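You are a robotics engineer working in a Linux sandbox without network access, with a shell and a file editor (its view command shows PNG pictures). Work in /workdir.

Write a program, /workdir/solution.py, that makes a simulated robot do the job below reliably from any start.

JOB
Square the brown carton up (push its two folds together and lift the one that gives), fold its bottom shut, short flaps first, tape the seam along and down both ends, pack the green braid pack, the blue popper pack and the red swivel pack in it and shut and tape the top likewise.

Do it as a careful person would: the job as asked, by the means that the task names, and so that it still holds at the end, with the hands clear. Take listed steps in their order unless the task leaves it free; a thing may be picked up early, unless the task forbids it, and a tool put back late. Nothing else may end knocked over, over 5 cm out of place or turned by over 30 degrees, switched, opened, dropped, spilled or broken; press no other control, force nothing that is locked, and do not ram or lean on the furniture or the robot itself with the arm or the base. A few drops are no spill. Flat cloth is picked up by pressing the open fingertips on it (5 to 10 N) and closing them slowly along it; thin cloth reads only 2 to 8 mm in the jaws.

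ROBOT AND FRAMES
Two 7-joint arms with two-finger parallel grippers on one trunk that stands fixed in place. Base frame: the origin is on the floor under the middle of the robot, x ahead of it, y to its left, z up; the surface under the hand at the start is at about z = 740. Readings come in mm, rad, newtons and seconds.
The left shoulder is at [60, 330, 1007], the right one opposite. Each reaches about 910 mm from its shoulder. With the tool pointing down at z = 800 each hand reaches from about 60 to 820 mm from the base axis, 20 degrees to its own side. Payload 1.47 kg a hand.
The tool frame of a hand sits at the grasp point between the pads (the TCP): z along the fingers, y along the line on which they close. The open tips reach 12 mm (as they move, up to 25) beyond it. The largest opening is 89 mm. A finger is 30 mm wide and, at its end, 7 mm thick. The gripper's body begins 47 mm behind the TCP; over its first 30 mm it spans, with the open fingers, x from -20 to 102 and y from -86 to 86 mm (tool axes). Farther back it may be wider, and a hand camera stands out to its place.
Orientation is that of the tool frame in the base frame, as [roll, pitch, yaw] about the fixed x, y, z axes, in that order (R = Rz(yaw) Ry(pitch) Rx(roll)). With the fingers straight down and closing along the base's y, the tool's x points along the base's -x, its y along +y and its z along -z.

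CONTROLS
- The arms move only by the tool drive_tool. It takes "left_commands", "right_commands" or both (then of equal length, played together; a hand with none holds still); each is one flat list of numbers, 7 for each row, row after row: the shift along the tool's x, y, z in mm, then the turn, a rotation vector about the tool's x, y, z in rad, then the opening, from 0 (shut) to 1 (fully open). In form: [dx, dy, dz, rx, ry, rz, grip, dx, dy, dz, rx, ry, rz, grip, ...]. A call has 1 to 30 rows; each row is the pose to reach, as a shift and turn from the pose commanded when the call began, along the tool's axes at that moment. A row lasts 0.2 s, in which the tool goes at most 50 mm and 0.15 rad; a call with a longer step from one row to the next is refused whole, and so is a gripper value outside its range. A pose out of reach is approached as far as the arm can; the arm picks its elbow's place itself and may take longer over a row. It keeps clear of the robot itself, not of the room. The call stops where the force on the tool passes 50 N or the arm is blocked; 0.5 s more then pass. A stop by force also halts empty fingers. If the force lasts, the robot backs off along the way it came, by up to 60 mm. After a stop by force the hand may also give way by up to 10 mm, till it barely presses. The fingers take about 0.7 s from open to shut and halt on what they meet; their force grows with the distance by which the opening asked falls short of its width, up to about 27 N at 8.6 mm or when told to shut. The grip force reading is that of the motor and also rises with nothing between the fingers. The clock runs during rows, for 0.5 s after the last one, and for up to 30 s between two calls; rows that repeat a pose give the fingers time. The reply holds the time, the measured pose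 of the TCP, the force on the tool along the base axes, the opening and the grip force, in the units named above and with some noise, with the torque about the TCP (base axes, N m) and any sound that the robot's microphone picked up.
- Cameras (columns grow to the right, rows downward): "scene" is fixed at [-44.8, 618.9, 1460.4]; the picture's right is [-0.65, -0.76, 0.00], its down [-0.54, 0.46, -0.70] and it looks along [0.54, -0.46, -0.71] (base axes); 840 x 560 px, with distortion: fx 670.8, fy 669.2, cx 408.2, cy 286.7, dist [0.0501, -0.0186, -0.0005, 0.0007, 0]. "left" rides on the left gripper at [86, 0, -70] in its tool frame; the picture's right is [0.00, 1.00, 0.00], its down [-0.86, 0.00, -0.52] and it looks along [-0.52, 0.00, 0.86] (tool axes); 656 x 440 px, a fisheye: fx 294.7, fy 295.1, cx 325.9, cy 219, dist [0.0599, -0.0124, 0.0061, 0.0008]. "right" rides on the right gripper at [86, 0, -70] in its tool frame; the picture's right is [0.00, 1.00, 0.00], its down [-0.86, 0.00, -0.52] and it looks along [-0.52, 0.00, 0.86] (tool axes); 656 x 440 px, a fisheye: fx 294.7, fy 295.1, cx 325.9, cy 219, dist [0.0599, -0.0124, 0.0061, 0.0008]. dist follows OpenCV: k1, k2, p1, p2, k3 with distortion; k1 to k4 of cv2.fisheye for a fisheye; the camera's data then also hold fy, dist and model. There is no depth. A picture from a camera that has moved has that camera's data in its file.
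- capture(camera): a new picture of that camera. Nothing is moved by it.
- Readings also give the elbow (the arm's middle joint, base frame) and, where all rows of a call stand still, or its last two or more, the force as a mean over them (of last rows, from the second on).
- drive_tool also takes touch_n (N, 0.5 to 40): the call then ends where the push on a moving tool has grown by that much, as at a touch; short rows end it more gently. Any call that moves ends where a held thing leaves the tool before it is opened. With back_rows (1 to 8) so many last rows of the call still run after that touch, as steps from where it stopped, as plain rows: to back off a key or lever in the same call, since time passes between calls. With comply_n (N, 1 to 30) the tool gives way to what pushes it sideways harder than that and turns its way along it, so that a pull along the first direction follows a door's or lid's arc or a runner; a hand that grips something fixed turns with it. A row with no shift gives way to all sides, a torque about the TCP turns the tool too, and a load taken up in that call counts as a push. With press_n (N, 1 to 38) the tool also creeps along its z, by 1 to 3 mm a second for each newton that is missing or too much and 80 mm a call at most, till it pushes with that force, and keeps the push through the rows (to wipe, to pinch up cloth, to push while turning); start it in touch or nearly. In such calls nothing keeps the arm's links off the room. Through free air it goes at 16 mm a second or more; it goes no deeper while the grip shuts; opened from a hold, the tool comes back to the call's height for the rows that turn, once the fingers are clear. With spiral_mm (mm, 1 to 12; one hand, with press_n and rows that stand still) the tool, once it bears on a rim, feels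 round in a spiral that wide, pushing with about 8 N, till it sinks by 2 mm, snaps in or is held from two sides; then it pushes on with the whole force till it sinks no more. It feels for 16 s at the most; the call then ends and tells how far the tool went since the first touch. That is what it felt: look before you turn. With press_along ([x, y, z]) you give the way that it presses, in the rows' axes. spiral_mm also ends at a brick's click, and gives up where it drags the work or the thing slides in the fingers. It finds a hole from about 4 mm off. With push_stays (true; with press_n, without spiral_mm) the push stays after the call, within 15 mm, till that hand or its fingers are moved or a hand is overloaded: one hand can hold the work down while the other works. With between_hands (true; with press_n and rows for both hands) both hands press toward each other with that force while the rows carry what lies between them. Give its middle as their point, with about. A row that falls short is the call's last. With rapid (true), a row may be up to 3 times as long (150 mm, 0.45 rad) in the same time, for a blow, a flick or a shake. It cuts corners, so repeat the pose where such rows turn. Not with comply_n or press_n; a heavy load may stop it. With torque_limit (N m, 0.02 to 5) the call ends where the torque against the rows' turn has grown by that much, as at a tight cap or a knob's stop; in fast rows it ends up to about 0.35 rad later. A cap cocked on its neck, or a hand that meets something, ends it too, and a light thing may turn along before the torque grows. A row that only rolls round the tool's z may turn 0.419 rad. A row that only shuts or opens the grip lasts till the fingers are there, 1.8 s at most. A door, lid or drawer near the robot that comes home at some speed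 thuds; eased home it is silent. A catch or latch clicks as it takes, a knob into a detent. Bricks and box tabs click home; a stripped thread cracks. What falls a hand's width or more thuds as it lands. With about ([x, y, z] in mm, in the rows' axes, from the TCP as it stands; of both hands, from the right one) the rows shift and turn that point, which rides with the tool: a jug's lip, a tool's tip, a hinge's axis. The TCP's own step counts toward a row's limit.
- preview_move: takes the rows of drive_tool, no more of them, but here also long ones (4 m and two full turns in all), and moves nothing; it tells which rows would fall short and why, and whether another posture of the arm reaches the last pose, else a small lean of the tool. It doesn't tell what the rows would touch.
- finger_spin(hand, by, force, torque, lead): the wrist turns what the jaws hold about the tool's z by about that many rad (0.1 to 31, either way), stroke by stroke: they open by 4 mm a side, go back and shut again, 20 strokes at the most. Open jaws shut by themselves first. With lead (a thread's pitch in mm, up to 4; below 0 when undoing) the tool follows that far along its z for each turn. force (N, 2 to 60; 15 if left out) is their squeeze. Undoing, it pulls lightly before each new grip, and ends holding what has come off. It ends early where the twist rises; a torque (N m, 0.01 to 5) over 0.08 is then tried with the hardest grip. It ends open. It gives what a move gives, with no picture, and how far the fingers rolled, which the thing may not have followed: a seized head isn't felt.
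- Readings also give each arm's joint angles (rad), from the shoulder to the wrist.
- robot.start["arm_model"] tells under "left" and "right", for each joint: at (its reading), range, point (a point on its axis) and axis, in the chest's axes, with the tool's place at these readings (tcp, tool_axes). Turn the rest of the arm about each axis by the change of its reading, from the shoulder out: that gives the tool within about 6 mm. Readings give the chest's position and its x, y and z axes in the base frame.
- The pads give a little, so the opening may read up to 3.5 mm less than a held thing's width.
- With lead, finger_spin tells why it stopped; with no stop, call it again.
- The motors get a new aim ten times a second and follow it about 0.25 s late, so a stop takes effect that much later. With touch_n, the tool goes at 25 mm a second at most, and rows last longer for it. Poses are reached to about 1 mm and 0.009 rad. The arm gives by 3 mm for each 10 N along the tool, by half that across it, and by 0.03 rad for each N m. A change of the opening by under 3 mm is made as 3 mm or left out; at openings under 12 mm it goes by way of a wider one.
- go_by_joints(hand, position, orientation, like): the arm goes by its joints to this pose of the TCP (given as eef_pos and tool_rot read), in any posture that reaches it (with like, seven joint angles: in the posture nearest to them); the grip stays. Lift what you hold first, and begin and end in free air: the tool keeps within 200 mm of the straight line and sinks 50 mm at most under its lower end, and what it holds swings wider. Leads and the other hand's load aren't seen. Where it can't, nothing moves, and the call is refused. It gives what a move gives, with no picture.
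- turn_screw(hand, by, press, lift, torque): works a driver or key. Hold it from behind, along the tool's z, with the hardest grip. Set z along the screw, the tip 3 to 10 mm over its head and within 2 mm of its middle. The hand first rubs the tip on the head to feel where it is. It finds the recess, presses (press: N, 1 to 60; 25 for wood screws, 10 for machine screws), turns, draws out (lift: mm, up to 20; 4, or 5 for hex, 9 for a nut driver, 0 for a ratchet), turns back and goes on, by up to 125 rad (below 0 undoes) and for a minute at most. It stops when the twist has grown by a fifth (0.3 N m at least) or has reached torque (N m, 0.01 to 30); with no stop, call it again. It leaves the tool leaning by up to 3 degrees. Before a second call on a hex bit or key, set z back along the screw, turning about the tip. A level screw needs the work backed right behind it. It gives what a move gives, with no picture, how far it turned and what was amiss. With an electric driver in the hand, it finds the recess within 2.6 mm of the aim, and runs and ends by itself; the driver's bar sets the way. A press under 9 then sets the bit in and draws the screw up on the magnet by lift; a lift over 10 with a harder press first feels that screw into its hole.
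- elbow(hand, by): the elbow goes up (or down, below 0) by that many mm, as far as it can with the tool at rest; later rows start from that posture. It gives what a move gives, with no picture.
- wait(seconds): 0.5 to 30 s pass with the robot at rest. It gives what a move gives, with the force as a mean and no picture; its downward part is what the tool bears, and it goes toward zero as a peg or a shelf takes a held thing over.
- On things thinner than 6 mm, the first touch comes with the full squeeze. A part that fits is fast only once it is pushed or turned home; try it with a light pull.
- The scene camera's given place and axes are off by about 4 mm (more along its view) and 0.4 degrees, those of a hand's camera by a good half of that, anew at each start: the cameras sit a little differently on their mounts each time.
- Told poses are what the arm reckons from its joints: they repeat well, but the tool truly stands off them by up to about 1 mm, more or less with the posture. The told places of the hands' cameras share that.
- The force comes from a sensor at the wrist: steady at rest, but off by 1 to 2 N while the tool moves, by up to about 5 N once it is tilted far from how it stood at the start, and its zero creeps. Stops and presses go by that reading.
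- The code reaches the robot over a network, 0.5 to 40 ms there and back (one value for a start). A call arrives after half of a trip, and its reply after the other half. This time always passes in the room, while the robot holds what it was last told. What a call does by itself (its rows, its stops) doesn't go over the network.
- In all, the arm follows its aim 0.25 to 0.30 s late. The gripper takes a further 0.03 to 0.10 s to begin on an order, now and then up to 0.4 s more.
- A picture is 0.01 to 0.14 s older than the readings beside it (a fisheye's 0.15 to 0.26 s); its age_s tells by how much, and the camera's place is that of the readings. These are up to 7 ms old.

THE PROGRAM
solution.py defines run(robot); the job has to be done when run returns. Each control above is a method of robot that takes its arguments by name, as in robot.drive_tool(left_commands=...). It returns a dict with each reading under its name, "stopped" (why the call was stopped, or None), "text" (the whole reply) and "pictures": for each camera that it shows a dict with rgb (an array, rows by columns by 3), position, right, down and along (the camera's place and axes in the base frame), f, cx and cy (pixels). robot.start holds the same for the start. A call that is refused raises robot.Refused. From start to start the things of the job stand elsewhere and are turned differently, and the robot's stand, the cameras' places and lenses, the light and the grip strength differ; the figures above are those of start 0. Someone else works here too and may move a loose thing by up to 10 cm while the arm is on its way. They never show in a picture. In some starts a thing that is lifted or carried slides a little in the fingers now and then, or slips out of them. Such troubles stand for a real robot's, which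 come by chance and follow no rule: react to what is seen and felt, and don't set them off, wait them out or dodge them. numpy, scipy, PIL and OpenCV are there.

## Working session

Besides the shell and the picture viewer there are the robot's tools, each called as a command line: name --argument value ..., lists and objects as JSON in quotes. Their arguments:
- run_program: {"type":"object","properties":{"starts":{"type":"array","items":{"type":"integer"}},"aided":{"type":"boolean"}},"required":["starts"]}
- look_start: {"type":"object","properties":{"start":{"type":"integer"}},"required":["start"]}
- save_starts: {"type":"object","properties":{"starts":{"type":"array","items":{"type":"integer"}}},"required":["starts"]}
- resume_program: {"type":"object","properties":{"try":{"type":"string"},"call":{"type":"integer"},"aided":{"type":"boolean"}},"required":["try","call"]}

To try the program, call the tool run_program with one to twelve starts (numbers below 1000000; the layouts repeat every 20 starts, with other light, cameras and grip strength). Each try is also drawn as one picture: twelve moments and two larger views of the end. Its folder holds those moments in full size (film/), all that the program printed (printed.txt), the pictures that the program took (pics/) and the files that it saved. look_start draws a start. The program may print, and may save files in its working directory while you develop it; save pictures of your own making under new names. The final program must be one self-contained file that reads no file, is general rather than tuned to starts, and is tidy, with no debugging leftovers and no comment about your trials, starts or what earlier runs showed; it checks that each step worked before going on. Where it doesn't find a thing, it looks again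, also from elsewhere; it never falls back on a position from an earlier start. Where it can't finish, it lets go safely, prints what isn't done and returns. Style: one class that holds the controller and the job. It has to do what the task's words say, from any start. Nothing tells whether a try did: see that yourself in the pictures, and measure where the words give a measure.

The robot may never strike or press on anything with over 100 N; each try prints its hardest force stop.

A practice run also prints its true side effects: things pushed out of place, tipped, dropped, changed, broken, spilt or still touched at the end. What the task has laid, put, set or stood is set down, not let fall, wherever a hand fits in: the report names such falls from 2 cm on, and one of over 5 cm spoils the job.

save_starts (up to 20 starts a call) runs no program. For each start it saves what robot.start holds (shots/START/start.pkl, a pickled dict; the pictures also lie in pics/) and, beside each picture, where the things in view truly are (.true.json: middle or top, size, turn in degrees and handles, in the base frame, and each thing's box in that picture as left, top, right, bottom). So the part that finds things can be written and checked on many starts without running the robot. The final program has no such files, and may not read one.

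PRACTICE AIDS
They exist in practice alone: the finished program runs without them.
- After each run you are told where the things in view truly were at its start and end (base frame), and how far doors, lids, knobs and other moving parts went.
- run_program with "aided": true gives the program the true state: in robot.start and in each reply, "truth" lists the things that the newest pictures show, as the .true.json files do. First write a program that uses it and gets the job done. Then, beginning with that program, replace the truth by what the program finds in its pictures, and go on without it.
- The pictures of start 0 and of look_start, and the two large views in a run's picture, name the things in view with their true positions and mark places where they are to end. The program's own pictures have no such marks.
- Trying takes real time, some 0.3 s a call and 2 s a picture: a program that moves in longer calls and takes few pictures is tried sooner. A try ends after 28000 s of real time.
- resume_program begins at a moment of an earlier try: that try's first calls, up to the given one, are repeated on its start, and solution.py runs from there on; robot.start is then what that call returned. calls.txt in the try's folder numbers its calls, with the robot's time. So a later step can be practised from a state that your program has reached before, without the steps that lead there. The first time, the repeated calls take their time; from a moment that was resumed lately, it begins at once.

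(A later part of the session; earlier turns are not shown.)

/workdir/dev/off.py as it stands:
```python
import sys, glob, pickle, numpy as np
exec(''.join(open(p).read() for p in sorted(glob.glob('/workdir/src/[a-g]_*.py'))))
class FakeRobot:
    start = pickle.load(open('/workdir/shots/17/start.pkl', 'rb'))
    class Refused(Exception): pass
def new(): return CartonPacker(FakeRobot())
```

```bash
cd /workdir/src; cat d_vision.py e_job.py
```

```text
    # ------------------------------------------------------------------ seeing

    def picture(self, hand):
        return self.call('capture', camera=hand)['pictures'][hand]

    def look(self, hand, target):
        """A picture from a hand at rest, with its edges and the part that the robot hides in front of a target."""
        time.sleep(.4)
        view = dict(self.picture(hand))
        view['axes'] = np.array([view['right'], view['down'], view['along']], float)
        view['position'] = np.array(view['position'], float)
        view['range'] = norm(target - view['position'])
        half = self.state[hand + '_opening'] / 2
        own = [[0, side * (half + out), z, radius] for side in (-1, 1) for out, z, radius in ((5, 9, 17), (9, -12, 21), (17, -38, 25))]
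        own += [[0, y, -75, 41] for y in (-50, -25, 0, 25, 50)]
        other = self.balls(OTHER[hand], self.joints(OTHER[hand])[None], self.load[OTHER[hand]])[0]
        balls = np.vstack([carried(self.at(hand), np.array(own)), other[norm(other[:, :3] - view['position'], axis=1) < view['range']]])
        rays = self.rays(view)
        view['clear'] = rays @ view['axes'][2] > cos(61)
        for centre, radius in zip(balls[:, :3] - view['position'], balls[:, 3]):
            view['clear'] &= rays @ centre < np.sqrt(max(centre @ centre - radius ** 2, 0))
        view['edges'] = {0: self.edge_maps(view)}
        return view

    @staticmethod
    def bent(view, angle):
        """How far from the picture's middle, in focal lengths, the fisheye shows what lies at an angle (rad) to its axis."""
        k, square = view['dist'], angle * angle
        return angle * (1 + square * (k[0] + square * (k[1] + square * (k[2] + square * k[3]))))

    def rays(self, view):
        rows, columns = np.indices(view['rgb'].shape[:2])
        u, v = (columns - view['cx']) / view['f'], (rows - view['cy']) / view['fy']
        radius, angles = np.hypot(u, v) + 1e-9, np.linspace(0, 1.5, 300)
        angle = np.interp(radius, self.bent(view, angles), angles)
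        return np.dstack([u / radius * np.sin(angle), v / radius * np.sin(angle), np.cos(angle)]) @ view['axes']

    def pixels(self, view, x, y, z):
        """The columns and rows of points given along the camera's axes."""
        radius = np.sqrt(x * x + y * y) + 1e-6
        scale = self.bent(view, np.minimum(np.arctan2(radius, z), 1.5)) / radius
        return view['cx'] + view['f'] * scale * x, view['cy'] + view['fy'] * scale * y

    def sample(self, view, image, points):
        """An image's values at a grid of points of the room."""
        u, v = self.pixels(view, *np.moveaxis((points - view['position']) @ view['axes'].T, -1, 0))
        return cv2.remap(image.astype(np.float32), u.astype(np.float32), v.astype(np.float32), cv2.INTER_LINEAR)

    @staticmethod
    def edge_maps(view):
        """For eight directions, how clearly an edge of brightness or colour runs through each pixel."""
        red, green, blue = np.moveaxis(np.log(view['rgb'].astype(np.float32) + 15), 2, 0)
        image = cv2.GaussianBlur(np.dstack([(red + green + blue) / 3, red - blue, 2 * (red - green)]), None, .7)
        slopes, maps = [cv2.Sobel(image, -1, 1 - k, k) for k in (0, 1)], []
        rows, columns = np.mgrid[-7:8, -7:8]
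        for angle in np.arange(8) * 22.5:
            c, s = float(cos(angle)), float(sin(angle))
            streak = np.exp(-((c * columns + s * rows) / 5) ** 2 - ((c * rows - s * columns) / .7) ** 2)
            maps.append(norm(cv2.filter2D(c * slopes[1] - s * slopes[0], -1, streak / streak.sum()), axis=2))
        maps = np.dstack(maps)
        return maps / (maps + np.float32(KNEE * np.median(maps[view['clear']])))

    @staticmethod
    def blurred_edges(view, blur):
        """The edge maps, widened by a blur in mm, less their surroundings."""
        if blur not in view['edges']:
            sigma, maps = max(.5, blur * view['f'] / view['range']), view['edges'][0]
            maps = cv2.GaussianBlur(maps, None, sigma) - cv2.GaussianBlur(maps, None, 4 + 2 * sigma)
            view['edges'][blur] = np.pad(maps * view['clear'][..., None], ((1, 1), (1, 1), (0, 0)))
        return view['edges'][blur]

    @staticmethod
    def marks(view, shape, T, spacing):
        """Points on the edges of a shape that it doesn't hide from the camera: their places, directions and weights."""
        edges, faces = np.array(shape[0], float), np.array(shape[1], float)
        lengths = norm(edges[:, 1] - edges[:, 0], axis=1)
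        counts = np.ceil(lengths / spacing).astype(int)
        owner, share = np.repeat(np.arange(len(edges)), counts), np.concatenate([(np.arange(n) + .5) / n for n in counts])
        runs = (edges[:, 1] - edges[:, 0])[owner]
        points, camera = edges[owner, 0] + share[:, None] * runs, place(inv(T), view['position'])
        normals = np.cross(faces[:, 1], faces[:, 2])
        into = inv(np.stack([faces[:, 1], faces[:, 2], normals / norm(normals, axis=1, keepdims=True)], 2))
        near, far = np.einsum('fij,fj->fi', into, camera - faces[:, 0]), np.einsum('fij,pfj->pfi', into, points[:, None] - faces[:, 0])
        behind = far[..., 2] * np.sign(near[:, 2]) < -1.5
        through = near[:, :2] + (far[..., :2] - near[:, :2]) * (near[:, 2] / np.where(behind, near[:, 2] - far[..., 2], 1))[..., None]
        seen = ~(behind & (np.abs(through - .5) < .501).all(2)).any(1)
        runs, sight = runs / lengths[owner, None], points - camera
        weights = (lengths / counts)[owner] * norm(np.cross(runs, sight), axis=1) / norm(sight, axis=1)
        return points[seen], runs[seen], weights[seen]

    def match(self, view, marks, poses, blur):
        """For each pose, the length of the marked edges that the picture bears out, weighted by their clearness."""
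        points, runs, weights = marks
        R = (view['axes'] @ poses[:, :3, :3]).astype(np.float32)
        local = R @ points.T.astype(np.float32) + ((poses[:, :3, 3] - view['position']) @ view['axes'].T)[..., None].astype(np.float32)
        u, v = self.pixels(view, *local.transpose(1, 0, 2))
        ahead = self.pixels(view, *(local + R @ runs.T.astype(np.float32)).transpose(1, 0, 2))
        direction = np.rint(np.arctan2(ahead[1] - v, ahead[0] - u) * (8 / np.pi)).astype(int) % 8
        maps = self.blurred_edges(view, blur)
        return maps[np.clip(v + 1.5, 0, len(maps) - 1).astype(int), np.clip(u + 1.5, 0, maps.shape[1] - 1).astype(int), direction] @ weights

    def support(self, views, shape, T, blur=1):
        """How well the pictures bear out a shape at a pose, and the length of its edges that they could show."""
        marks = [self.marks(view, shape, T, 6) for view in views]
        shown = sum(self.sample(view, view['clear'], place(T, mark[0])[None])[0] @ mark[2] for view, mark in zip(views, marks))
        return sum(self.match(view, mark, T[None], blur)[0] for view, mark in zip(views, marks)), shown

    def fit(self, views, shape, start, spread, count=600, blurs=(3, 1.5, 1, 1)):
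        """The pose of a shape that suits the pictures best, within a spread (three shifts, three turns) of a start."""
        size = np.ptp(np.reshape(shape[0], (-1, 3)), axis=0).max()
        chance, spread = np.random.default_rng(0), np.array(spread, float)
        tries, best = chance.uniform(-1, 1, (count, 6)) * spread, start
        for stage, blur in enumerate(blurs):
            poses = np.tile(np.eye(4), (len(tries), 1, 1))
            poses[:, :3, :3], poses[:, :3, 3] = Rotation.from_rotvec(np.radians(tries[:, 3:])).as_matrix(), tries[:, :3]
            poses, scores = start @ poses, 0
            for view in views:
                marks = self.marks(view, shape, best, size / (9 if len(tries) > 2000 else 25))
                scores = scores + np.concatenate([self.match(view, marks, poses[k:k + 1000], blur) for k in range(0, len(poses), 1000)])
            order = np.argsort(-scores)[:max(3, 40 >> stage)]
            best, jitter = poses[order[0]], np.minimum(spread, blur * np.repeat([.8, 100 / size], 3))
            tries = tries[order[np.arange(600) % len(order)]] + chance.normal(0, 1, (600, 6)) * jitter * (np.arange(600) >= len(order))[:, None]
        return best

    # ------------------------------------------------------------------ squaring

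    def survey(self):
        """Finds the things on the table and chooses the spot to work at."""
        for hand, y in (('right', -150), ('left', 300)):
            self.nudge(hand, (1120 - self.at(hand)[2, 3]) * Z)
            self.travel(hand, [viewing([480, y, 1300], [500, y, TABLE], X)])
        self.find_things()
        self.choose_spot()

    def choose_spot(self):
        middle = place(self.flat, [0, (LEFT_FOLD + RIGHT_FOLD) / 2, 0])
        self.back = middle[0] + 150
        self.spot = np.array([max(self.table_edge + 135, min(middle[0] - 30, 450)),
                              np.clip(110, middle[1] - 50, middle[1] + 20)])

    def make_room(self):
        """Draws the flat carton away from the board if a finger wouldn't fit between them."""
        for _ in range(3):
            short = 36 - self.gap_to_board()
            if short < 4:
                return
            middle = (LEFT_FOLD + RIGHT_FOLD) / 2

            def plan():
                return {'left': [self.flat @ touching([0, middle + y, z], UPRIGHT, (0, 0, 12))
                                 for y, z in ((0, 200), (0, 25), (short, 25), (short, 200))]}
            way = self.approach(plan, self.find_flat)['left']
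            self.drive({'left': way[1]})
            if not self.push('left', -Z, 10, 25):
                raise RuntimeError('the flat carton was not felt')
            self.nudge('left', self.flat[:3, 1] * (short + 3), step=5)
            self.drive({'left': way[2:]}, step=20)
            self.find_flat()
        raise RuntimeError('no room beside the flat carton')

    def square(self):
        self.make_room()
        self.raise_walls()
        for hold in (6, 20, 30):
            self.set_creases(hold)
            self.watch()
            if self.shear > -3:
                break
        if abs(self.shear) > 8:
            raise RuntimeError('the carton does not stay square')

    def raise_walls(self):
        """Pushes the two folds together and lifts the right one till the walls stand; then the left hand holds them."""
        def blocker(out, up=0, tilt=0):
            return self.flat @ touching([0, LEFT_FOLD + 8 - tilt / 12 + out, 1.5 + tilt / 12 + up], rot(X, -tilt) @ UPRIGHT)

        def lifter(out, up=0, angle=2):
            return self.flat @ touching([0, RIGHT_FOLD + 163 - 171 * cos(angle) - out,
                                         2.5 + 171 * (sin(angle) - sin(2)) - angle / 9 + up], UPRIGHT)

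        # The walls' angle, the squeeze and how far the carton has slid to the right.
        stages = ((2, 8, 0), (6, 16, 0), (10, 22, 0), (15, 18, 3), (25, 12, 10), (35, 8, 20), (50, 5, 45), (65, 3, 75),
                  (80, 2, 100), (90, 2, 110))

        def plan():
            return {'right': [lifter(9, 170), lifter(9, 12)] + [lifter(slid - lead / 2, 0, a) for a, lead, slid in stages],
                    'left': [blocker(14, 170), blocker(14, 12)] + [blocker(-slid - lead / 2, 0, np.clip(a - 30, 0, 45))
                                                                    for a, lead, slid in stages]}
        self.set_grip(left=0, right=0)
        ways = self.approach(plan, self.find_flat)
        self.drive({hand: shift(25 * Z, ways[hand][1]) for hand in HANDS})
        zero = {hand: self.force(hand) for hand in HANDS}
        if self.drive({'left': blocker(14, 1.5), 'right': lifter(9, 1.5)}, step=4, touch_n=4):
            raise RuntimeError('the fingers did not get down beside the folds')
        self.drive({'left': blocker(14), 'right': lifter(9)})
        for k in range(2, len(stages) + 2):
            self.drive({hand: ways[hand][k] for hand in HANDS}, step=6)
            if not 1 < self.pushing('left', -self.flat[:3, 1], zero['left']) < 42 and k < 8:
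                raise RuntimeError('the walls did not rise')
        self.box, self.flat = self.flat @ pose([0, -112, 0]), None
        if not self.push('right', -Z, 7, 20, zero['right']):
            raise RuntimeError('the raised fold was lost')
        self.drive({'left': [shift(self.box[:3, :3] @ [0, 40, 40], self.aimed['left']), self.on_tube(90, 60, 170)]})

    def on_tube(self, angle, up, y=30):
        """The left fingertip over the upper wall of the lying carton, whose end walls stand at an angle."""
        return self.box @ touching([0, y - 169 * cos(angle), 7 + 169 * sin(angle) + up], UPRIGHT)

    def set_creases(self, hold):
        """Leans the walls far past square and holds them there, so that they spring back to square."""
        angle = 90 + self.shear
        self.travel('left', [self.on_tube(angle, 60), self.on_tube(angle, 0), self.on_tube(135, 0)])
        self.drive({'left': self.on_tube(angle, 12)})
        if not self.push('left', -Z, 5, 25):
            raise RuntimeError('the upper wall was not felt')
        sunk = (self.aimed['left'] - self.on_tube(angle, 0))[2, 3]
        if self.at('right')[2, 3] < 1000:
            self.nudge('right', self.box[:3, :3] @ [0, -8, 15], step=5)
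            self.nudge('right', self.box[:3, :3] @ [0, -60, 80])
        self.drive({'left': [self.on_tube(a, sunk) for a in np.linspace(angle, 133, 10)]}, step=6)
        self.call('wait', seconds=hold)
        self.drive({'left': [self.on_tube(a, sunk + (133 - a) / 6) for a in np.linspace(133, 88, 10)]}, step=6)
        self.drive({'left': self.on_tube(88, 90)}, step=20)
        self.shear = 0.

    # ------------------------------------------------------------------ turning and folding

    def upper_end(self):
        return {0: 1, 180: -1}.get(self.roll)

    def lid(self):
        """The frame in the middle of the upper face, as it lies when the flaps are shut."""
        return shift((MIDDLE_HEIGHT[self.roll] + HALF_HEIGHT) * Z, self.box)

    def carton_top(self):
        if self.upper_end() is None:
            return TABLE + 2 * HALF_WIDTH
        return self.lid()[2, 3] + LONG_FLAP * cos(min(90, self.flaps[self.upper_end()].min()))

    def watch_pose(self, hand):
        top = self.carton_top()
        middle = np.array([*self.box[:2, 3], top])
        turn = rot(Z, heading(self.box) * (hand == 'left'))
        return viewing(middle + turn @ [-100, 210 * SIDE[hand], 270], middle - 110 * Z, Z)

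    def watch(self, hands=HANDS):
        """Looks at the carton from above its near corners."""
        for hand in hands:
            self.travel(hand, [self.watch_pose(hand)])
        self.find_box(hands)

    def carry(self, yaw, roll=0):
        """Clamps the carton between the hands by its end walls and sets it down at the work spot, rolled about the seam's axis."""
        target, begun, rolled = flat_pose(*self.spot, yaw), self.roll, (self.roll + roll) % 360
        first, last = MIDDLE_HEIGHT[self.roll], MIDDLE_HEIGHT[rolled]
        high = 175 if roll else first + 8
        toward_top = 18 if 0 in (self.roll, rolled) else 0
        clear = self.carton_top() - TABLE + 60

        def clamp(hand, t, height, gap, slant=None):
            side, frame = SIDE[hand], blend(self.box, target, t)
            point = rot(Y, begun + t * roll) @ [0, side * (HALF_LENGTH + gap), toward_top] + height * Z
            R = rot(Y, (t - .5) * roll if slant is None else slant) @ aim([0, -side * cos(55), -sin(55)], -Z)
            return frame @ touching(point, R, (-15, 0, 21))

        def move(stations, **options):
            self.drive({hand: [clamp(hand, *station) for station in stations] for hand in HANDS}, **options)

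        def squeeze():
            return np.mean([self.pushing(hand, -SIDE[hand] * self.box[:3, 1], zero[hand]) for hand in HANDS])

        def plan():
            stations = ((0, clear, 70, -25), (0, first, 22), (0, high, 0), (.5, high, 0), (1, high, 0), (1, last, 0), (1, 280, 70, 0))
            return {hand: [clamp(hand, *station) for station in stations] for hand in HANDS}
        self.set_grip(left=.55, right=.55)
        self.approach(plan, self.find_box)
        move([(0, first + 50, 30), (0, first, 22)])
        zero, gap = {hand: self.force(hand) for hand in HANDS}, -2.
        move([(0, first, gap)], step=5, rest=1)
        for _ in range(3):
            if abs(squeeze() - 9) > 1.5:
                gap += np.clip(.6 * (squeeze() - 9), -4, 4)
                move([(0, first, gap)], step=3, rest=1)
        if squeeze() < 5:
            raise RuntimeError('the carton was not felt between the hands')
        move([(0, high, gap)], step=15)
        move([(t, high, gap) for t in np.linspace(0, 1, 16)[1:]], step=15)
        move([(1, last + 6, gap)], step=12)
        move([(1, last - 1, gap)], step=3)
        move([(1, last - 1, 6)], step=3)
        move([(1, last, 25)], step=10)
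        self.box, self.roll = target, rolled
        move([(1, last + 40, 50), (1, self.carton_top() - TABLE + 60, 70, 0)])
        self.watch()

    def fold(self):
        """Folds the upper end's short flaps, then its long ones."""
        for hold in (5, 12, 25):
            self.fold_short_flaps(hold)
            self.watch()
            if self.flaps[self.upper_end()][:2].min() > 66:
                break
        else:
            raise RuntimeError('the short flaps spring back too far')
        self.fold_long_flaps()
        self.watch()
        if self.flaps[self.upper_end()][2:].min() < 36:
            raise RuntimeError('the long flaps spring back too far')

    def fold_short_flaps(self, hold):
        """Folds both short flaps at once, far past shut, so that they stay nearly down."""
        def finger(hand, angle, out=0, up=0):
            side = SIDE[hand]
            R = rot(X, -10 * side) @ aim(-Z, side * Y)
            along, edge = (72, -15) if angle <= 80 else (46, 15)
            point = rot(X, side * angle) @ [0, 2 * side, along] + [0, side * (SHORT_HINGE[1] + out), SHORT_HINGE[2] - HALF_HEIGHT + up]
            return self.lid() @ touching(point, R, (edge, 0, 25))

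        begin = max(0, self.flaps[self.upper_end()][:2].min() - 10)
        angles = [*np.arange(begin, 80, 10), 80, 90, 102, 115, 127]

        def plan():
            return {hand: [finger(hand, 0, 25, 70), finger(hand, begin, 14)] + [finger(hand, a) for a in angles] for hand in HANDS}
        self.set_grip(left=0, right=0)
        ways = self.approach(plan, self.find_box)
        self.drive({hand: ways[hand][1] for hand in HANDS}, step=15)
        self.drive({hand: ways[hand][2:] for hand in HANDS}, step=8)
        self.call('wait', seconds=hold)
        self.drive({hand: [finger(hand, a) for a in (115, 102, 90, 80, 65, 50)] for hand in HANDS}, step=8)
        self.drive({hand: finger(hand, 0, 0, 80) for hand in HANDS})
        self.flaps[self.upper_end()][:2] = 74

    def on_long_flap(self, hand, angle, y, out=0, up=0):
        """The left fingertip on the far long flap, or the right one on the near one."""
        side = SIDE[hand]
        along = 76 - min(angle, 50) / 5
        point = rot(Y, -side * angle) @ [2 * side, 0, along] + [side * (LONG_HINGE[0] + 15 + out), y, LONG_HINGE[2] - HALF_HEIGHT + 4 + up]
        return self.lid() @ touching(point, rot(X, -35 * side) @ UPRIGHT)

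    def fold_long_flaps(self):
        """One hand keeps the short flaps down while the other folds the far flap over them; then both fold."""
        flaps, angles = self.flaps[self.upper_end()], (0, 12, 25, 38, 50, 62, 74, 84, 93)

        def keeper(up):
            return self.lid() @ touching([-28, 0, up - 3], rot(Y, -20) @ UPRIGHT, (0, 0, 12))

        def sweep(hand, y, angles):
            return [self.on_long_flap(hand, angle, y) for angle in angles]

        def plan():
            return {'right': [keeper(135), keeper(35), keeper(0)],
                    'left': [self.on_long_flap('left', 0, 130, 25, 70), self.on_long_flap('left', 0, 85, 12),
                             *sweep('left', 85, angles), *sweep('left', 10, (30, 93))]}
        self.set_grip(left=0, right=1)
        ways = self.approach(plan, self.find_box)
        self.drive({'right': ways['right'][1]}, step=15)
        self.drive({'right': ways['right'][2]}, step=5)
        self.drive({'left': ways['left'][1]}, step=15)
        self.drive({'left': sweep('left', 85, angles)}, step=6)
        self.call('wait', seconds=4)
        self.drive({'right': [keeper(20), keeper(135)]}, step=15)
        self.drive({'left': [*sweep('left', 85, (75, 60, 45, 30)), self.on_long_flap('left', 30, 130, 0, 70)]}, step=10)
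        flaps[:3] = 90, 90, 0
        self.set_grip(right=0)

        def plan():
            return {'left': [self.on_long_flap('left', 25, 60, 0, 70), *sweep('left', 10, (25, 38, 50, 62, 74, 84, 93))],
                    'right': [self.on_long_flap('right', 0, -50, 25, 70), self.on_long_flap('right', 0, 0, 12), *sweep('right', 0, angles)]}
        ways = self.approach(plan, self.find_box)
        self.drive({'left': ways['left'][1]}, step=15)
        self.drive({'left': ways['left'][2:]}, step=8)
        self.drive({'right': ways['right'][1]}, step=15)
        self.drive({'right': ways['right'][2:]}, step=6)
        self.call('wait', seconds=8)
        self.drive({hand: sweep(hand, y, (75, 60, 45, 30)) for hand, y in zip(HANDS, (10, 0))}, step=8)
        self.drive({hand: self.on_long_flap(hand, 25, 60 * SIDE[hand], 0, 70) for hand in HANDS})
        flaps[:] = 90, 90, 50, 50
```

```bash
cd /workdir/src; cat f_tape.py g_run.py z_dev.py mk.py
```

```text
    # ------------------------------------------------------------------ taping

    def with_gun(self, y, z, slope):
        """The left hand's pose that puts the gun's roller over the seam; the handle leads along y, raised by a slope."""
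        return self.lid() @ touching([0, y, z], aim(-X, -cos(slope) * Y - sin(slope) * Z), ROLLER) @ self.gun_grasp

    def gun_ready(self):
        return self.with_gun(200, 130, 55)

    def tack_way(self):
        return [self.with_gun(y, z, 55) for y, z in ((40, 100), (5, 25), (5, ROLLER_RADIUS), (100, ROLLER_RADIUS), (170, 100))]

    def strip_way(self):
        end = HALF_LENGTH + ROLLER_RADIUS
        return [self.with_gun(*station) for station in (
            (0, 110, 80), (-end - 25, 60, 90), (-end - 12, -50, 90), (-end, 12, 90), (-90, 12, 85), (60, 12, 48), (end, 12, 28), (end, -50, 28),
            (end + 80, -10, 35), (end + 70, 100, 50))]

    def take_gun(self):
        def plan():
            self.gun_grasp = GUN_GRASP
            grasp = self.gun @ GUN_GRASP
            return {'left': [shift(130 * Z, grasp), grasp, shift(260 * Z, grasp), self.gun_ready()]}
        self.set_grip(left=.6)
        way = self.grasp('left', plan, self.find_gun, HANDLE_WIDTH)
        self.gun_home = self.gun if self.gun_home is None else self.gun_home
        self.gun, self.load['left'] = None, carried(inv(GUN_GRASP), GUN_BALLS)
        self.nudge('left', 30 * Z, step=6)
        self.drive({'left': way[2]}, step=20)
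        self.check_gun()

    def return_gun(self):
        home = self.gun_home @ self.gun_grasp
        self.travel('left', [shift(260 * Z, home), home])
        self.check_gun()
        home = self.gun_home @ self.gun_grasp
        self.drive({'left': shift(14 * Z, home)}, step=25, rest=1)
        if not self.push('left', -Z, 4, 30):
            raise RuntimeError('the table was not felt under the gun')
        self.load['left'], self.gun = None, self.gun_home
        self.set_grip(left=.6)
        self.nudge('left', -40 * home[:3, 2], step=10)
        self.nudge('left', 150 * Z + 25 * home[:3, 2], loose=True)
        self.find_gun()

    def tape(self):
        if self.load['left'] is None:
            self.take_gun()
        self.travel('left', [self.gun_ready(), *self.tack_way()])
        self.check_gun()
        self.tack()
        self.watch(['right'])
        self.lay_strip()
        self.watch(['right'])
        self.return_gun()
        self.watch()

    def hold_down(self, holder, obstacles, force):
        """Presses on the flaps with the right hand, whose pose at a height over them the holder gives."""
        self.approach(lambda: {'right': [holder(130), holder(0)]}, lambda: self.find_box(['right']), obstacles)
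        self.drive({'right': holder(65)}, step=20)
        self.drive({'right': holder(4)}, step=6)
        self.drive({'right': holder(4)}, rest=8, press_n=force, press_along=(-holder(4)[2, :3]).tolist(), push_stays=True)
        if abs((self.at('right') - holder(0))[2, 3]) > 7:
            raise RuntimeError('the flaps do not shut')

    def let_up(self):
        self.nudge('right', 20 * Z, step=4)
        self.nudge('right', 110 * Z, step=20)

    def sweep_of(self, way):
        """Balls that fill the left arm and the gun along a way."""
        passed = self.postures('left', way, NOTHING, self.load['left'])[1]
        return self.balls('left', passed[0], self.load['left']).reshape(-1, 4)

    def tack(self):
        """Holds the long flaps shut and tapes them together beside the hand."""
        def holder(up):
            return self.lid() @ touching([0, -75, up], rot(X, 30) @ aim(-Z, -Y), (15, 0, 20))
        self.set_grip(right=.72)
        self.hold_down(holder, self.sweep_of(self.tack_way()), 14)
        self.flaps[self.upper_end()][:] = 90
        way = self.tack_way()
        self.travel('left', way)
        self.drive({'left': way[1]}, step=20, rest=1)
        if not self.push('left', -Z, 7, 25):
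            raise RuntimeError('the roller did not meet the flaps')
        self.nudge('left', way[3][:3, 3] - way[2][:3, 3], step=5)
        self.nudge('left', 15 * Z, step=5)
        self.drive({'left': [way[4], self.gun_ready()]}, step=15)
        self.let_up()

    def lay_strip(self):
        """Holds the carton and lays one strip up one end, along the seam and down the other end."""
        def holder(up):
            return self.lid() @ touching([62, -60, up], rot(Y, 35) @ UPRIGHT, (15, 0, 20))

        def offset(y, z, slope):
            return self.box[:3, :3].T @ (self.aimed['left'] - self.with_gun(y, z, slope))[:3, 3]
        self.set_grip(right=.72)
        self.hold_down(holder, self.sweep_of(self.strip_way()), 20)
        self.travel('left', self.strip_way())
        self.check_gun()
        way, seam, end, bite = self.strip_way(), self.box[:3, 1], HALF_LENGTH + ROLLER_RADIUS, 5
        self.drive({'left': way[:2]})
        self.drive({'left': way[2]}, step=15, rest=1)
        zero = self.force('left')
        if not self.push('left', seam, 5.5, 35, give=1.6):
            raise RuntimeError('the roller did not meet the end wall')
        deep = offset(-end, -50, 90)[1]
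        self.drive({'left': [self.with_gun(deep - end, -4, 90), self.with_gun(deep + 6 - end, 6, 90),
                             self.with_gun(-100, ROLLER_RADIUS - bite, 87)]}, step=4)
        for y, slope in ((-40, 72), (30, 55), (HALF_LENGTH - 25, 36), (HALF_LENGTH - 5, 30)):
            bite += np.clip(.7 * (7 - self.pushing('left', -Z, zero)), -4, 4)
            self.drive({'left': self.with_gun(y, ROLLER_RADIUS - bite, slope)}, step=5)
        self.drive({'left': [self.with_gun(end - 3, ROLLER_RADIUS - bite, 28), self.with_gun(end + 6, 2, 28),
                             self.with_gun(end + 6, -8, 28)]}, step=4, rest=1)
        if not self.push('left', -seam, 5.5, 30, give=1.6):
            raise RuntimeError('the roller did not meet the other end wall')
        self.nudge('left', -42 * Z, step=4)
        self.nudge('left', 25 * seam, step=5)
        self.drive({'left': way[-2:]}, step=15)
        self.let_up()

    # ------------------------------------------------------------------ packing

    def pack(self, colour):
        """Takes a pack from the board and sets it down on the carton's floor."""
        (length, width, height), (turn, x, y, ahead) = PACKS[colour], BERTHS[colour]
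        in_hand = touching([-ahead, 0, height - 15], UPRIGHT, (0, 0, 22))
        low, rim = 7.6 + in_hand[2, 3], HALF_HEIGHT + LONG_HINGE[2] + LONG_FLAP

        def inside(x, y, z):
            return self.box @ pose([x, y, z], rot(Z, turn) @ UPRIGHT)

        def entry():
            if turn:
                return [inside(0, .7 * y, rim + 60), inside(0, .7 * y, low + 50), inside(0, y, low + 46), inside(0, y, low + 4)]
            # Across the seam the camera just fits between the long flaps: it goes in first and leans on the far one.
            return [inside(x + aside, y, z) for aside, z in ((-6, rim + 60), (-8, rim - 55), (-8, rim - 73), (8, rim - 74), (8, rim - 90),
                                                              (0, rim - 100), (0, low + 4))]

        def plan():
            grasps = [self.packs[colour] @ pose([0, 0, 0], rot(Z, half)) @ in_hand for half in (0, 180)]
            grasp = max(grasps, key=lambda grasp: grasp[:3, 0] @ rot(Z, turn / 3)[:, 0])
            return {'right': [shift(130 * Z, grasp), grasp, shift(220 * Z, grasp), shift(15 * Z, entry()[0]), entry()[-1]]}
        self.set_grip(right=(width + 24) / 89)
        way = self.grasp('right', plan, lambda: self.find_pack(colour), width)
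        self.load['right'] = np.array([[ahead + x, 0, 22, 26] for x in (26 - length / 2, length / 2 - 26)])
        self.nudge('right', 20 * Z, step=6)
        self.drive({'right': way[2]}, step=25)
        self.travel('right', way[3:])
        self.find_box()
        self.drive({'right': entry()[0]})
        if self.drive({'right': entry()[1:]}, step=5, touch_n=6):
            raise RuntimeError('the hand did not get into the carton')
        if not self.push('right', -Z, 2.5, 12):
            raise RuntimeError("the carton's floor was not felt")
        self.load['right'] = None
        self.set_grip(right=(width + 6) / 89)
        self.nudge('right', 25 * Z, step=6)
        self.nudge('right', (rim + 35 - low) * Z, step=12)
        self.watch()

    # ------------------------------------------------------------------ the job

    def steps(self):
        return [('finding the things', self.survey),
                ('squaring the carton', self.square),
                ('standing it bottom up', lambda: self.carry(0, 90)),
                ('folding the bottom', self.fold),
                ('turning it for the tape', lambda: self.carry(TAPING_YAW)),
                ('taping the bottom', self.tape),
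                ('laying it on its side', lambda: self.carry(0, 90)),
                ('standing it upright', lambda: self.carry(0, 90)),
                *[(f'packing the {colour} pack', lambda colour=colour: self.pack(colour)) for colour in PACKS],
                ('folding the top', self.fold),
                ('turning it for the tape again', lambda: self.carry(TAPING_YAW)),
                ('taping the top', self.tape)]


import pickle, time, traceback, base64
TRIES = 3
LOG = open('log.txt', 'w')
def log(*a): print(*a, file=LOG, flush=True)
KEEP = 'grip load back table_edge spot flat box roll shear flaps gun gun_home gun_grasp packs aimed arm_model chest'.split()
NAMES = {'green': 'green braid pack', 'blue': 'blue popper pack', 'red': 'red swivel pack'}

class Dev(CartonPacker):
    def __init__(self, robot):
        self.saved = pickle.loads(base64.b64decode(RESUME)) if RESUME else None
        if self.saved: robot.start['arm_model'] = self.saved['arm_model']; robot.start.setdefault('chest position', self.saved['chest'])
        super().__init__(robot)
        self.n = 0; self.truth = {}; self.fresh = {}; self.npic = 0; self.step = ''
        if self.saved: self.__dict__.update(self.saved); self.back = self.saved.get('back', 622)
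        for t in robot.start.get('truth') or []: self.truth[t['name']] = t

    def who(self):
        st = [f for f in traceback.extract_stack()[:-2] if f.name not in ('call', 'drive', 'nudge', 'run', '<lambda>', '<module>', 'work', 'move', 'who', '<listcomp>', '_run_code')]
        return '/'.join(f'{f.name[:12]}' for f in st[-2:]) + f':{st[-1].lineno}'

    def call(self, control, **a):
        t0 = time.time()
        try: r = super().call(control, **a)
        except self.robot.Refused as e:
            log('   REFUSED', control, str(e)[:150]); raise
        self.n += 1
        for t in r.get('truth') or []: self.truth[t['name']] = self.fresh[t['name']] = t
        if control != 'capture' and (control != 'go_by_joints' or r['stopped']):
            L = self.state
            extra = ' | '.join(l for l in r['text'].split('\n') if not l.startswith(('left_', 'right_', 'chest', 'time', 'left joints', 'right joints', 'stops so far')))
            extra = extra.replace("the force on the tool changed by as much as was asked; the commanded pose now lies on the row's line, as far along as the tool got", 'touch')
            hands = [h for h in HANDS if h + '_commands' in a or a.get('hand') == h or control == 'wait' or (L[h + '_ft_force'][2] > 5)]
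            log(f'{self.n} {L["time"]:.0f}s', control[:2], self.who(), *['%s%s f%s o%.0f' % (h[0].upper(), np.round(L[h + '_eef_pos']).astype(int).tolist(), np.round(L[h + '_ft_force'], 1).tolist(), L[h + '_opening']) for h in hands], self.angles(), extra[:170])
        return r

    def angles(self):
        t = self.truth
        if 'brown carton' not in t: return ''
        g = lambda n: '%.0f' % abs(t['brown carton ' + n]['now']) if 'brown carton ' + n in t else '?'
        c = t['brown carton']; e = 'top' if self.roll == 0 else 'bottom'
        s = 'w%s %s %s %d/%d' % (g('left wall'), ','.join(g(f'{s} {e} flap') for s in ('right', 'left', 'back', 'front')), np.array(c['centre']).astype(int).tolist(), c['yaw'] + 90, c['tilt'])
        if s == getattr(self, 'lasts', ''): return ''
        self.lasts = s
        return '<' + s + '>'

    def travel(self, hand, way, obstacles=NOTHING):
        n = self.n; super().travel(hand, way, obstacles)
        if self.n > n + 2: log('   swung', hand, self.n - n - 2, np.degrees(self.joints(hand)).round().astype(int).tolist())
        o = OTHER[hand]
        c = self.follow(hand, self.joints(hand)[None], way, np.vstack([self.balls(o, self.joints(o)[None], self.load[o])[0], obstacles]), self.load[hand])[0][0]
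        if c > .9: log('   COST %.1f' % c, hand, np.degrees(self.joints(hand)).round().astype(int).tolist())

    def in_reach(self, hand, way):
        rows = [v for T in way for v in self.row(hand, T)]
        t = self.robot.preview_move(**{hand + '_commands': rows})['text']; self.n += 1
        if 'fall short' in t: log('   preview', t[:200])
        return 'fall short' not in t

    def picture(self, hand):
        r = self.call('capture', camera=hand); p = r['pictures'][hand]
        self.npic += 1
        d = dict(p); d['rgb'] = cv2.imencode('.png', p['rgb'])[1]
        tag = [f.name for f in traceback.extract_stack() if f.name.startswith(('find_', 'check_'))]
        pickle.dump(dict(pic=d, hand=hand, n=self.n, truth=r.get('truth'), state={k: v for k, v in self.state.items() if k not in ('pictures', 'truth', 'text')}, step=self.step, who=[f.name for f in traceback.extract_stack()][-6:], me={k: getattr(self, k) for k in KEEP}), open(f'p{self.npic:03d}_{hand}_{tag[0] if tag else ""}.pkl', 'wb'))
        return p

    def work(self):
        for k, (name, step) in enumerate(self.steps()):
            if self.saved and k < self.saved['k']: continue
            if k > LAST: break
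            self.step = name
            pickle.dump(dict({a: getattr(self, a) for a in KEEP}, k=k, n=self.n, truth=self.truth), open(f's{k:02d}.state', 'wb'))
            log('==', k, name, 'call', self.n)
            for attempt in range(TRIES):
                try: step(); break
                except (RuntimeError, self.robot.Refused) as e:
                    log('FAILED', name, e); print('FAILED', name, e)
                    if 'not in the fingers' not in str(e) and 'get round' not in str(e): return
                    self.back_off()
            else: return
        else: print('done')


class Aided(Dev):
    def snap(self, hands):
        self.fresh = {}
        for h in hands: self.picture(h)

    def true_pose(self, name, turn=0, z=None):
        t = self.truth[name]
        return flat_pose(*t['centre'][:2], t['yaw'] + turn, t['centre'][2] if z is None else z)

    def find_things(self):
        self.snap(HANDS)
        self.flat = self.true_pose('brown carton', 90, TABLE)
        self.gun = self.true_pose('red tape gun')
        self.packs = {c: self.true_pose(n, 0, BOARD) for c, n in NAMES.items()}
        mid = place(self.flat, [0, -84.5, 0]); self.table_edge = mid[0] - 180
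        log('   flat', mid.round(), heading(self.flat).round(), 'gun', self.gun[:2, 3], heading(self.gun).round(), 'gap', self.gap_to_board().round())

    def gap_to_board(self):
        B = self.true_pose('order board'); s = np.linspace(-1, 1, 60)[:, None]
        P = np.vstack([s * [85, 0, 0] + [0, k * 140, 0] for k in (-1, 1)] + [s * [0, 140, 0] + [k * 85, 0, 0] for k in (-1, 1)])
        P = place(inv(self.flat) @ B, P); P = P[abs(P[:, 0]) < 25]
        return RIGHT_FOLD - P[:, 1].max() if len(P) else np.float64(100)

    def moved(self, A, B, what):
        d = norm((A - B)[:2, 3]) + 2 * abs(wrap(heading(A) - heading(B), 180))
        if d > 6: log('   MOVED', what, (B - A)[:2, 3].round(), round(wrap(heading(B) - heading(A), 180)))
        return d

    def find_flat(self):
        self.snap(HANDS)
        old, self.flat = self.flat, self.true_pose('brown carton', 90, TABLE)
        return self.moved(old, self.flat, 'flat')

    def find_box(self, hands=HANDS):
        self.snap(hands)
        t = self.truth; c = t['brown carton']
        yaw = wrap(c['yaw'] + 90, 180)
        if 'brown carton left wall' in t: self.shear = t['brown carton left wall']['now'] - 90
        p = np.array(c['centre'])
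        if self.roll in (0, 180): p = p + rot(Z, yaw) @ [86.5 if self.roll == 180 else -86.5, 0, 0]
        old, self.box = self.box, flat_pose(*p[:2], yaw)
        for end, e in ((-1, 'bottom'), (1, 'top')):
            for k, s in enumerate(('right', 'left', 'back', 'front')):
                if f'brown carton {s} {e} flap' in self.fresh: self.flaps[end][k] = t[f'brown carton {s} {e} flap']['now']
        log('   box', self.box[:2, 3].round(), yaw, self.angles())
        return self.moved(old, self.box, 'box')

    def find_gun(self):
        self.snap(['left'])
        old, self.gun = self.gun, self.true_pose('red tape gun')
        return self.moved(old, self.gun, 'gun')

    def check_gun(self):
        self.snap(['left'])
        G = self.at('left') @ inv(self.gun_grasp); g = self.truth['red tape gun']
        log('   gun err', place(inv(G), g['centre']).round(1), [place(inv(G), h).round(1) for h in g.get('handles', [])])
        c, h = place(inv(G), g['centre']), place(inv(G), g['handles'][0])
        self.gun_grasp = inv(pose([c[0], 0, c[2]], rot(Y, np.degrees(np.arctan2(h[2] - c[2], c[0] - h[0]))))) @ self.gun_grasp

    def find_pack(self, colour):
        self.snap(['right'])
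        if NAMES[colour] not in self.fresh:
            log('   NOT IN VIEW', colour)
            self.travel('right', [viewing([450, -230, 1200], [470, -230, TABLE], X)]); self.snap(['right'])
        old, self.packs[colour] = self.packs[colour], self.true_pose(NAMES[colour], 0, BOARD)
        return self.moved(old, self.packs[colour], colour)


def run(robot):
    (Aided if AIDED else Dev)(robot).work()
#!/usr/bin/env python3
"""mk.py aided|dev|final [last=K] [from=RUN:K]"""
import sys, glob, base64, pickle, os, py_compile
mode = sys.argv[1]; opt = dict(a.split('=') for a in sys.argv[2:])
parts = sorted(glob.glob('/workdir/src/[a-g]_*.py'))
s = ''.join(open(p).read() for p in parts)
if mode == 'final':
    s += open('/workdir/src/y_final.py').read()
else:
    res = None
    if 'from' in opt:
        r, k = opt['from'].split(':'); d = glob.glob(f'/workdir/runs/{int(r):03d}_*')[0]
        b = open(f'{d}/s{int(k):02d}.state', 'rb').read(); res = base64.b64encode(b).decode()
        print('resume', os.path.basename(d), 'call', pickle.loads(b)['n'])
    s += open('/workdir/src/z_dev.py').read() + f"\nAIDED = {mode == 'aided'}\nLAST = {opt.get('last', 99)}\nRESUME = {res!r}\n"
open('/workdir/solution.py', 'w').write(s); py_compile.compile('/workdir/solution.py', doraise=True)
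```

```bash
cd /workdir/dev; cat vis.py vw.py ed.py lg; ls /workdir/runs; ls /workdir/runs/033_start0 | head -80; ls /workdir/shots/0 /workdir/shots/0/pics; nproc; free -g
```

```text
from off import *
import vw, cv2, os
time.sleep = lambda s: None
def groups(run):
    """consecutive pictures of one look"""
    ds = [vw.loadp(f) for f in sorted(glob.glob(vw.rundir(run) + '/p*.pkl'))]; out = []
    for d in ds:
        d['tag'] = d['name'].split('_', 2)[2]
        if out and out[-1][-1]['n'] + 1 == d['n'] and out[-1][-1]['tag'] == d['tag'] and len(out[-1]) == 1 and d['hand'] != out[-1][-1]['hand']: out[-1].append(d)
        else: out.append([d])
    return out
def packer(g):
    p = new(); p.state = g[-1]['state']; p.__dict__.update(pickle.loads(pickle.dumps(g[0]['me'])))
    pics = {d['hand']: d['pic'] for d in g}; p.picture = lambda hand: pics[hand]
    return p
def truths(g): return {t['name']: t for d in g for t in d['truth'] or []}
def true_box(g, roll, wall, flaps):
    t = truths(g); flaps = {e: f.copy() for e, f in flaps.items()}
    for n in ('left wall', 'right wall'):
        if 'brown carton ' + n in t: wall = t['brown carton ' + n]['now']
    for end, e in ((-1, 'bottom'), (1, 'top')):
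        for k, s in enumerate(('right', 'left', 'back', 'front')):
            if f'brown carton {s} {e} flap' in t: flaps[end][k] = t[f'brown carton {s} {e} flap']['now']
    if 'brown carton' in t: c = t['brown carton']; F = np.array(c['centre']); R = rot(Z, wrap(c['yaw'] + 90, 180)) @ rot(Y, roll)
    elif 'brown carton inside' in t: c = t['brown carton inside']; R = rot(Z, wrap(c['yaw'] + 90, 180)) @ rot(Y, roll); F = c['top'] - R @ [-86.7, 0, -44.3]
    else: return None, wall, flaps
    m = F + R @ [-1.7 - 85 * sin(wall), -85 * cos(wall), 0]
    return flat_pose(*m[:2], wrap(c['yaw'] + 90, 180)), wall, flaps
def draw(p, view, shape, T, col=(0, 255, 0), im=None, s=1, sp=5):
    if im is None:
        im = view['rgb'][..., ::-1].copy(); im[~view['clear']] = im[~view['clear']] // 2 + np.uint8([60, 0, 0])
        im = cv2.resize(im, None, fx=s, fy=s, interpolation=cv2.INTER_CUBIC)
    P = place(T, p.marks(view, shape, T, sp)[0]); u, v = p.pixels(view, *((P - view['position']) @ view['axes'].T).T)
    for a, b in zip(u, v): cv2.circle(im, (int(round((a + .5) * s - .5)), int(round((b + .5) * s - .5))), 1 if s > 1 else 0, col, -1)
    return im
import sys, glob, pickle, cv2, numpy as np
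def rundir(r):
    r = str(r)
    if r == '-': return sorted(glob.glob('/workdir/runs/*'))[-1]
    a, _, s = r.partition('s')
    return glob.glob(f'/workdir/runs/{int(a):03d}_start{s or "*"}')[0]
def loadp(f):
    d = pickle.load(open(f, 'rb')); d['pic']['rgb'] = cv2.imdecode(d['pic']['rgb'], 1); r = f.split('/')[-2]; d['name'] = r[1:3] + 's' + r.split('start')[1] + ' ' + f.split('/')[-1][1:-4]; d['file'] = f
    return d
def get(r, k): return loadp(glob.glob(rundir(r) + f'/p{int(k):03d}_*.pkl')[0])
def tile(ims, cols=2, out='/workdir/tmp/a.png', width=1400):
    w = min(max(i.shape[1] for i in ims), width // cols)
    ims = [cv2.resize(i, (w, i.shape[0] * w // i.shape[1]), interpolation=cv2.INTER_AREA) for i in ims]
    h = max(i.shape[0] for i in ims)
    W = np.zeros((h * ((len(ims) + cols - 1) // cols), w * cols, 3), np.uint8)
    for k, i in enumerate(ims): W[k // cols * h:k // cols * h + i.shape[0], k % cols * w:k % cols * w + w] = i
    cv2.imwrite(out, W)
def label(im, s):
    cv2.putText(im, s, (4, 22), 0, .8, (0, 255, 255), 2); return im
if __name__ == '__main__':
    cols = int(sys.argv[1]); ims = []; r = '-'
    for a in sys.argv[2:]:
        if ':' in a: r, a = a.split(':')
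        d = get(r, a); ims.append(label(d['pic']['rgb'][..., ::-1].copy(), d['name']))
    tile(ims, cols)
import os
os.chdir('/workdir/src')
def sub(f, a, b, n=1):
    s = open(f).read(); assert a in s, (f, a); open(f, 'w').write(s.replace(a, b) if n == 0 else s.replace(a, b, n))
def between(f, a, b, new):
    s = open(f).read(); i = s.index(a); j = s.index(b, i) if b else len(s); open(f, 'w').write(s[:i] + new + s[j:])
#!/bin/bash
r=$(ls -d /workdir/runs/* | tail -1); cat $r/log.txt | cut -c1-260; tail -n 12 $r/printed.txt 2>/dev/null
002_start11
003_start3
004_start17
005_start17
006_start17
007_start17
008_start17
009_start17
010_start17
011_start17
012_start17
013_start17
014_start17
015_start17
016_start17
017_start17
018_start17
019_start17
020_start17
021_start14
022_start17
023_start17
024_start17
025_start17
026_start17
027_start17
028_start17
029_start17
030_start17
031_start17
032_start17
033_start0
033_start1
033_start2
033_start3
033_start4
033_start5
033_start6
033_start7
calls.txt
film
film.png
log.txt
p001_left_find_things.pkl
p002_right_find_things.pkl
p003_left_find_flat.pkl
p004_right_find_flat.pkl
p005_left_find_box.pkl
p006_right_find_box.pkl
p007_left_find_box.pkl
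p008_right_find_box.pkl
p009_left_find_box.pkl
p010_right_find_box.pkl
p011_left_find_box.pkl
p012_right_find_box.pkl
p013_left_find_box.pkl
p014_right_find_box.pkl
p015_left_find_box.pkl
p016_right_find_box.pkl
p017_left_find_box.pkl
p018_right_find_box.pkl
p019_left_find_box.pkl
p020_right_find_box.pkl
p021_left_find_box.pkl
p022_right_find_box.pkl
p023_left_find_box.pkl
p024_right_find_box.pkl
p025_left_find_gun.pkl
p026_left_find_gun.pkl
p027_left_check_gun.pkl
p028_left_check_gun.pkl
p029_right_find_box.pkl
p030_right_find_box.pkl
p031_right_find_box.pkl
p032_left_check_gun.pkl
p033_right_find_box.pkl
p034_left_check_gun.pkl
p035_left_find_gun.pkl
p036_left_find_box.pkl
p037_right_find_box.pkl
p038_left_find_box.pkl
p039_right_find_box.pkl
p040_left_find_box.pkl
p041_right_find_box.pkl
p042_left_find_box.pkl
p043_right_find_box.pkl
p044_left_find_box.pkl
p045_right_find_box.pkl
p046_right_find_pack.pkl
p047_right_find_pack.pkl
pics
printed.txt
s00.state
s01.state
s02.state
s03.state
s04.state
s05.state
s06.state
s07.state
s08.state
solution.py
/workdir/shots/0:
pics
start.pkl

/workdir/shots/0/pics:
000_left.json
000_left.png
000_left.true.json
000_right.json
000_right.png
000_right.true.json
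000_scene.json
000_scene.png
000_scene.true.json
2
               total        used        free      shared  buff/cache   available
Mem:               3           0           3           0           0           3
Swap:              0           0           0
```

```bash
cd /workdir/dev; cat off.py; python3 vw.py 2 33s0:1 33s0:2 33s1:1 33s1:2 33s2:1 33s2:2
```

```text
import sys, glob, pickle, numpy as np
exec(''.join(open(p).read() for p in sorted(glob.glob('/workdir/src/[a-g]_*.py'))))
class FakeRobot:
    start = pickle.load(open('/workdir/shots/17/start.pkl', 'rb'))
    class Refused(Exception): pass
def new(): return CartonPacker(FakeRobot())
```

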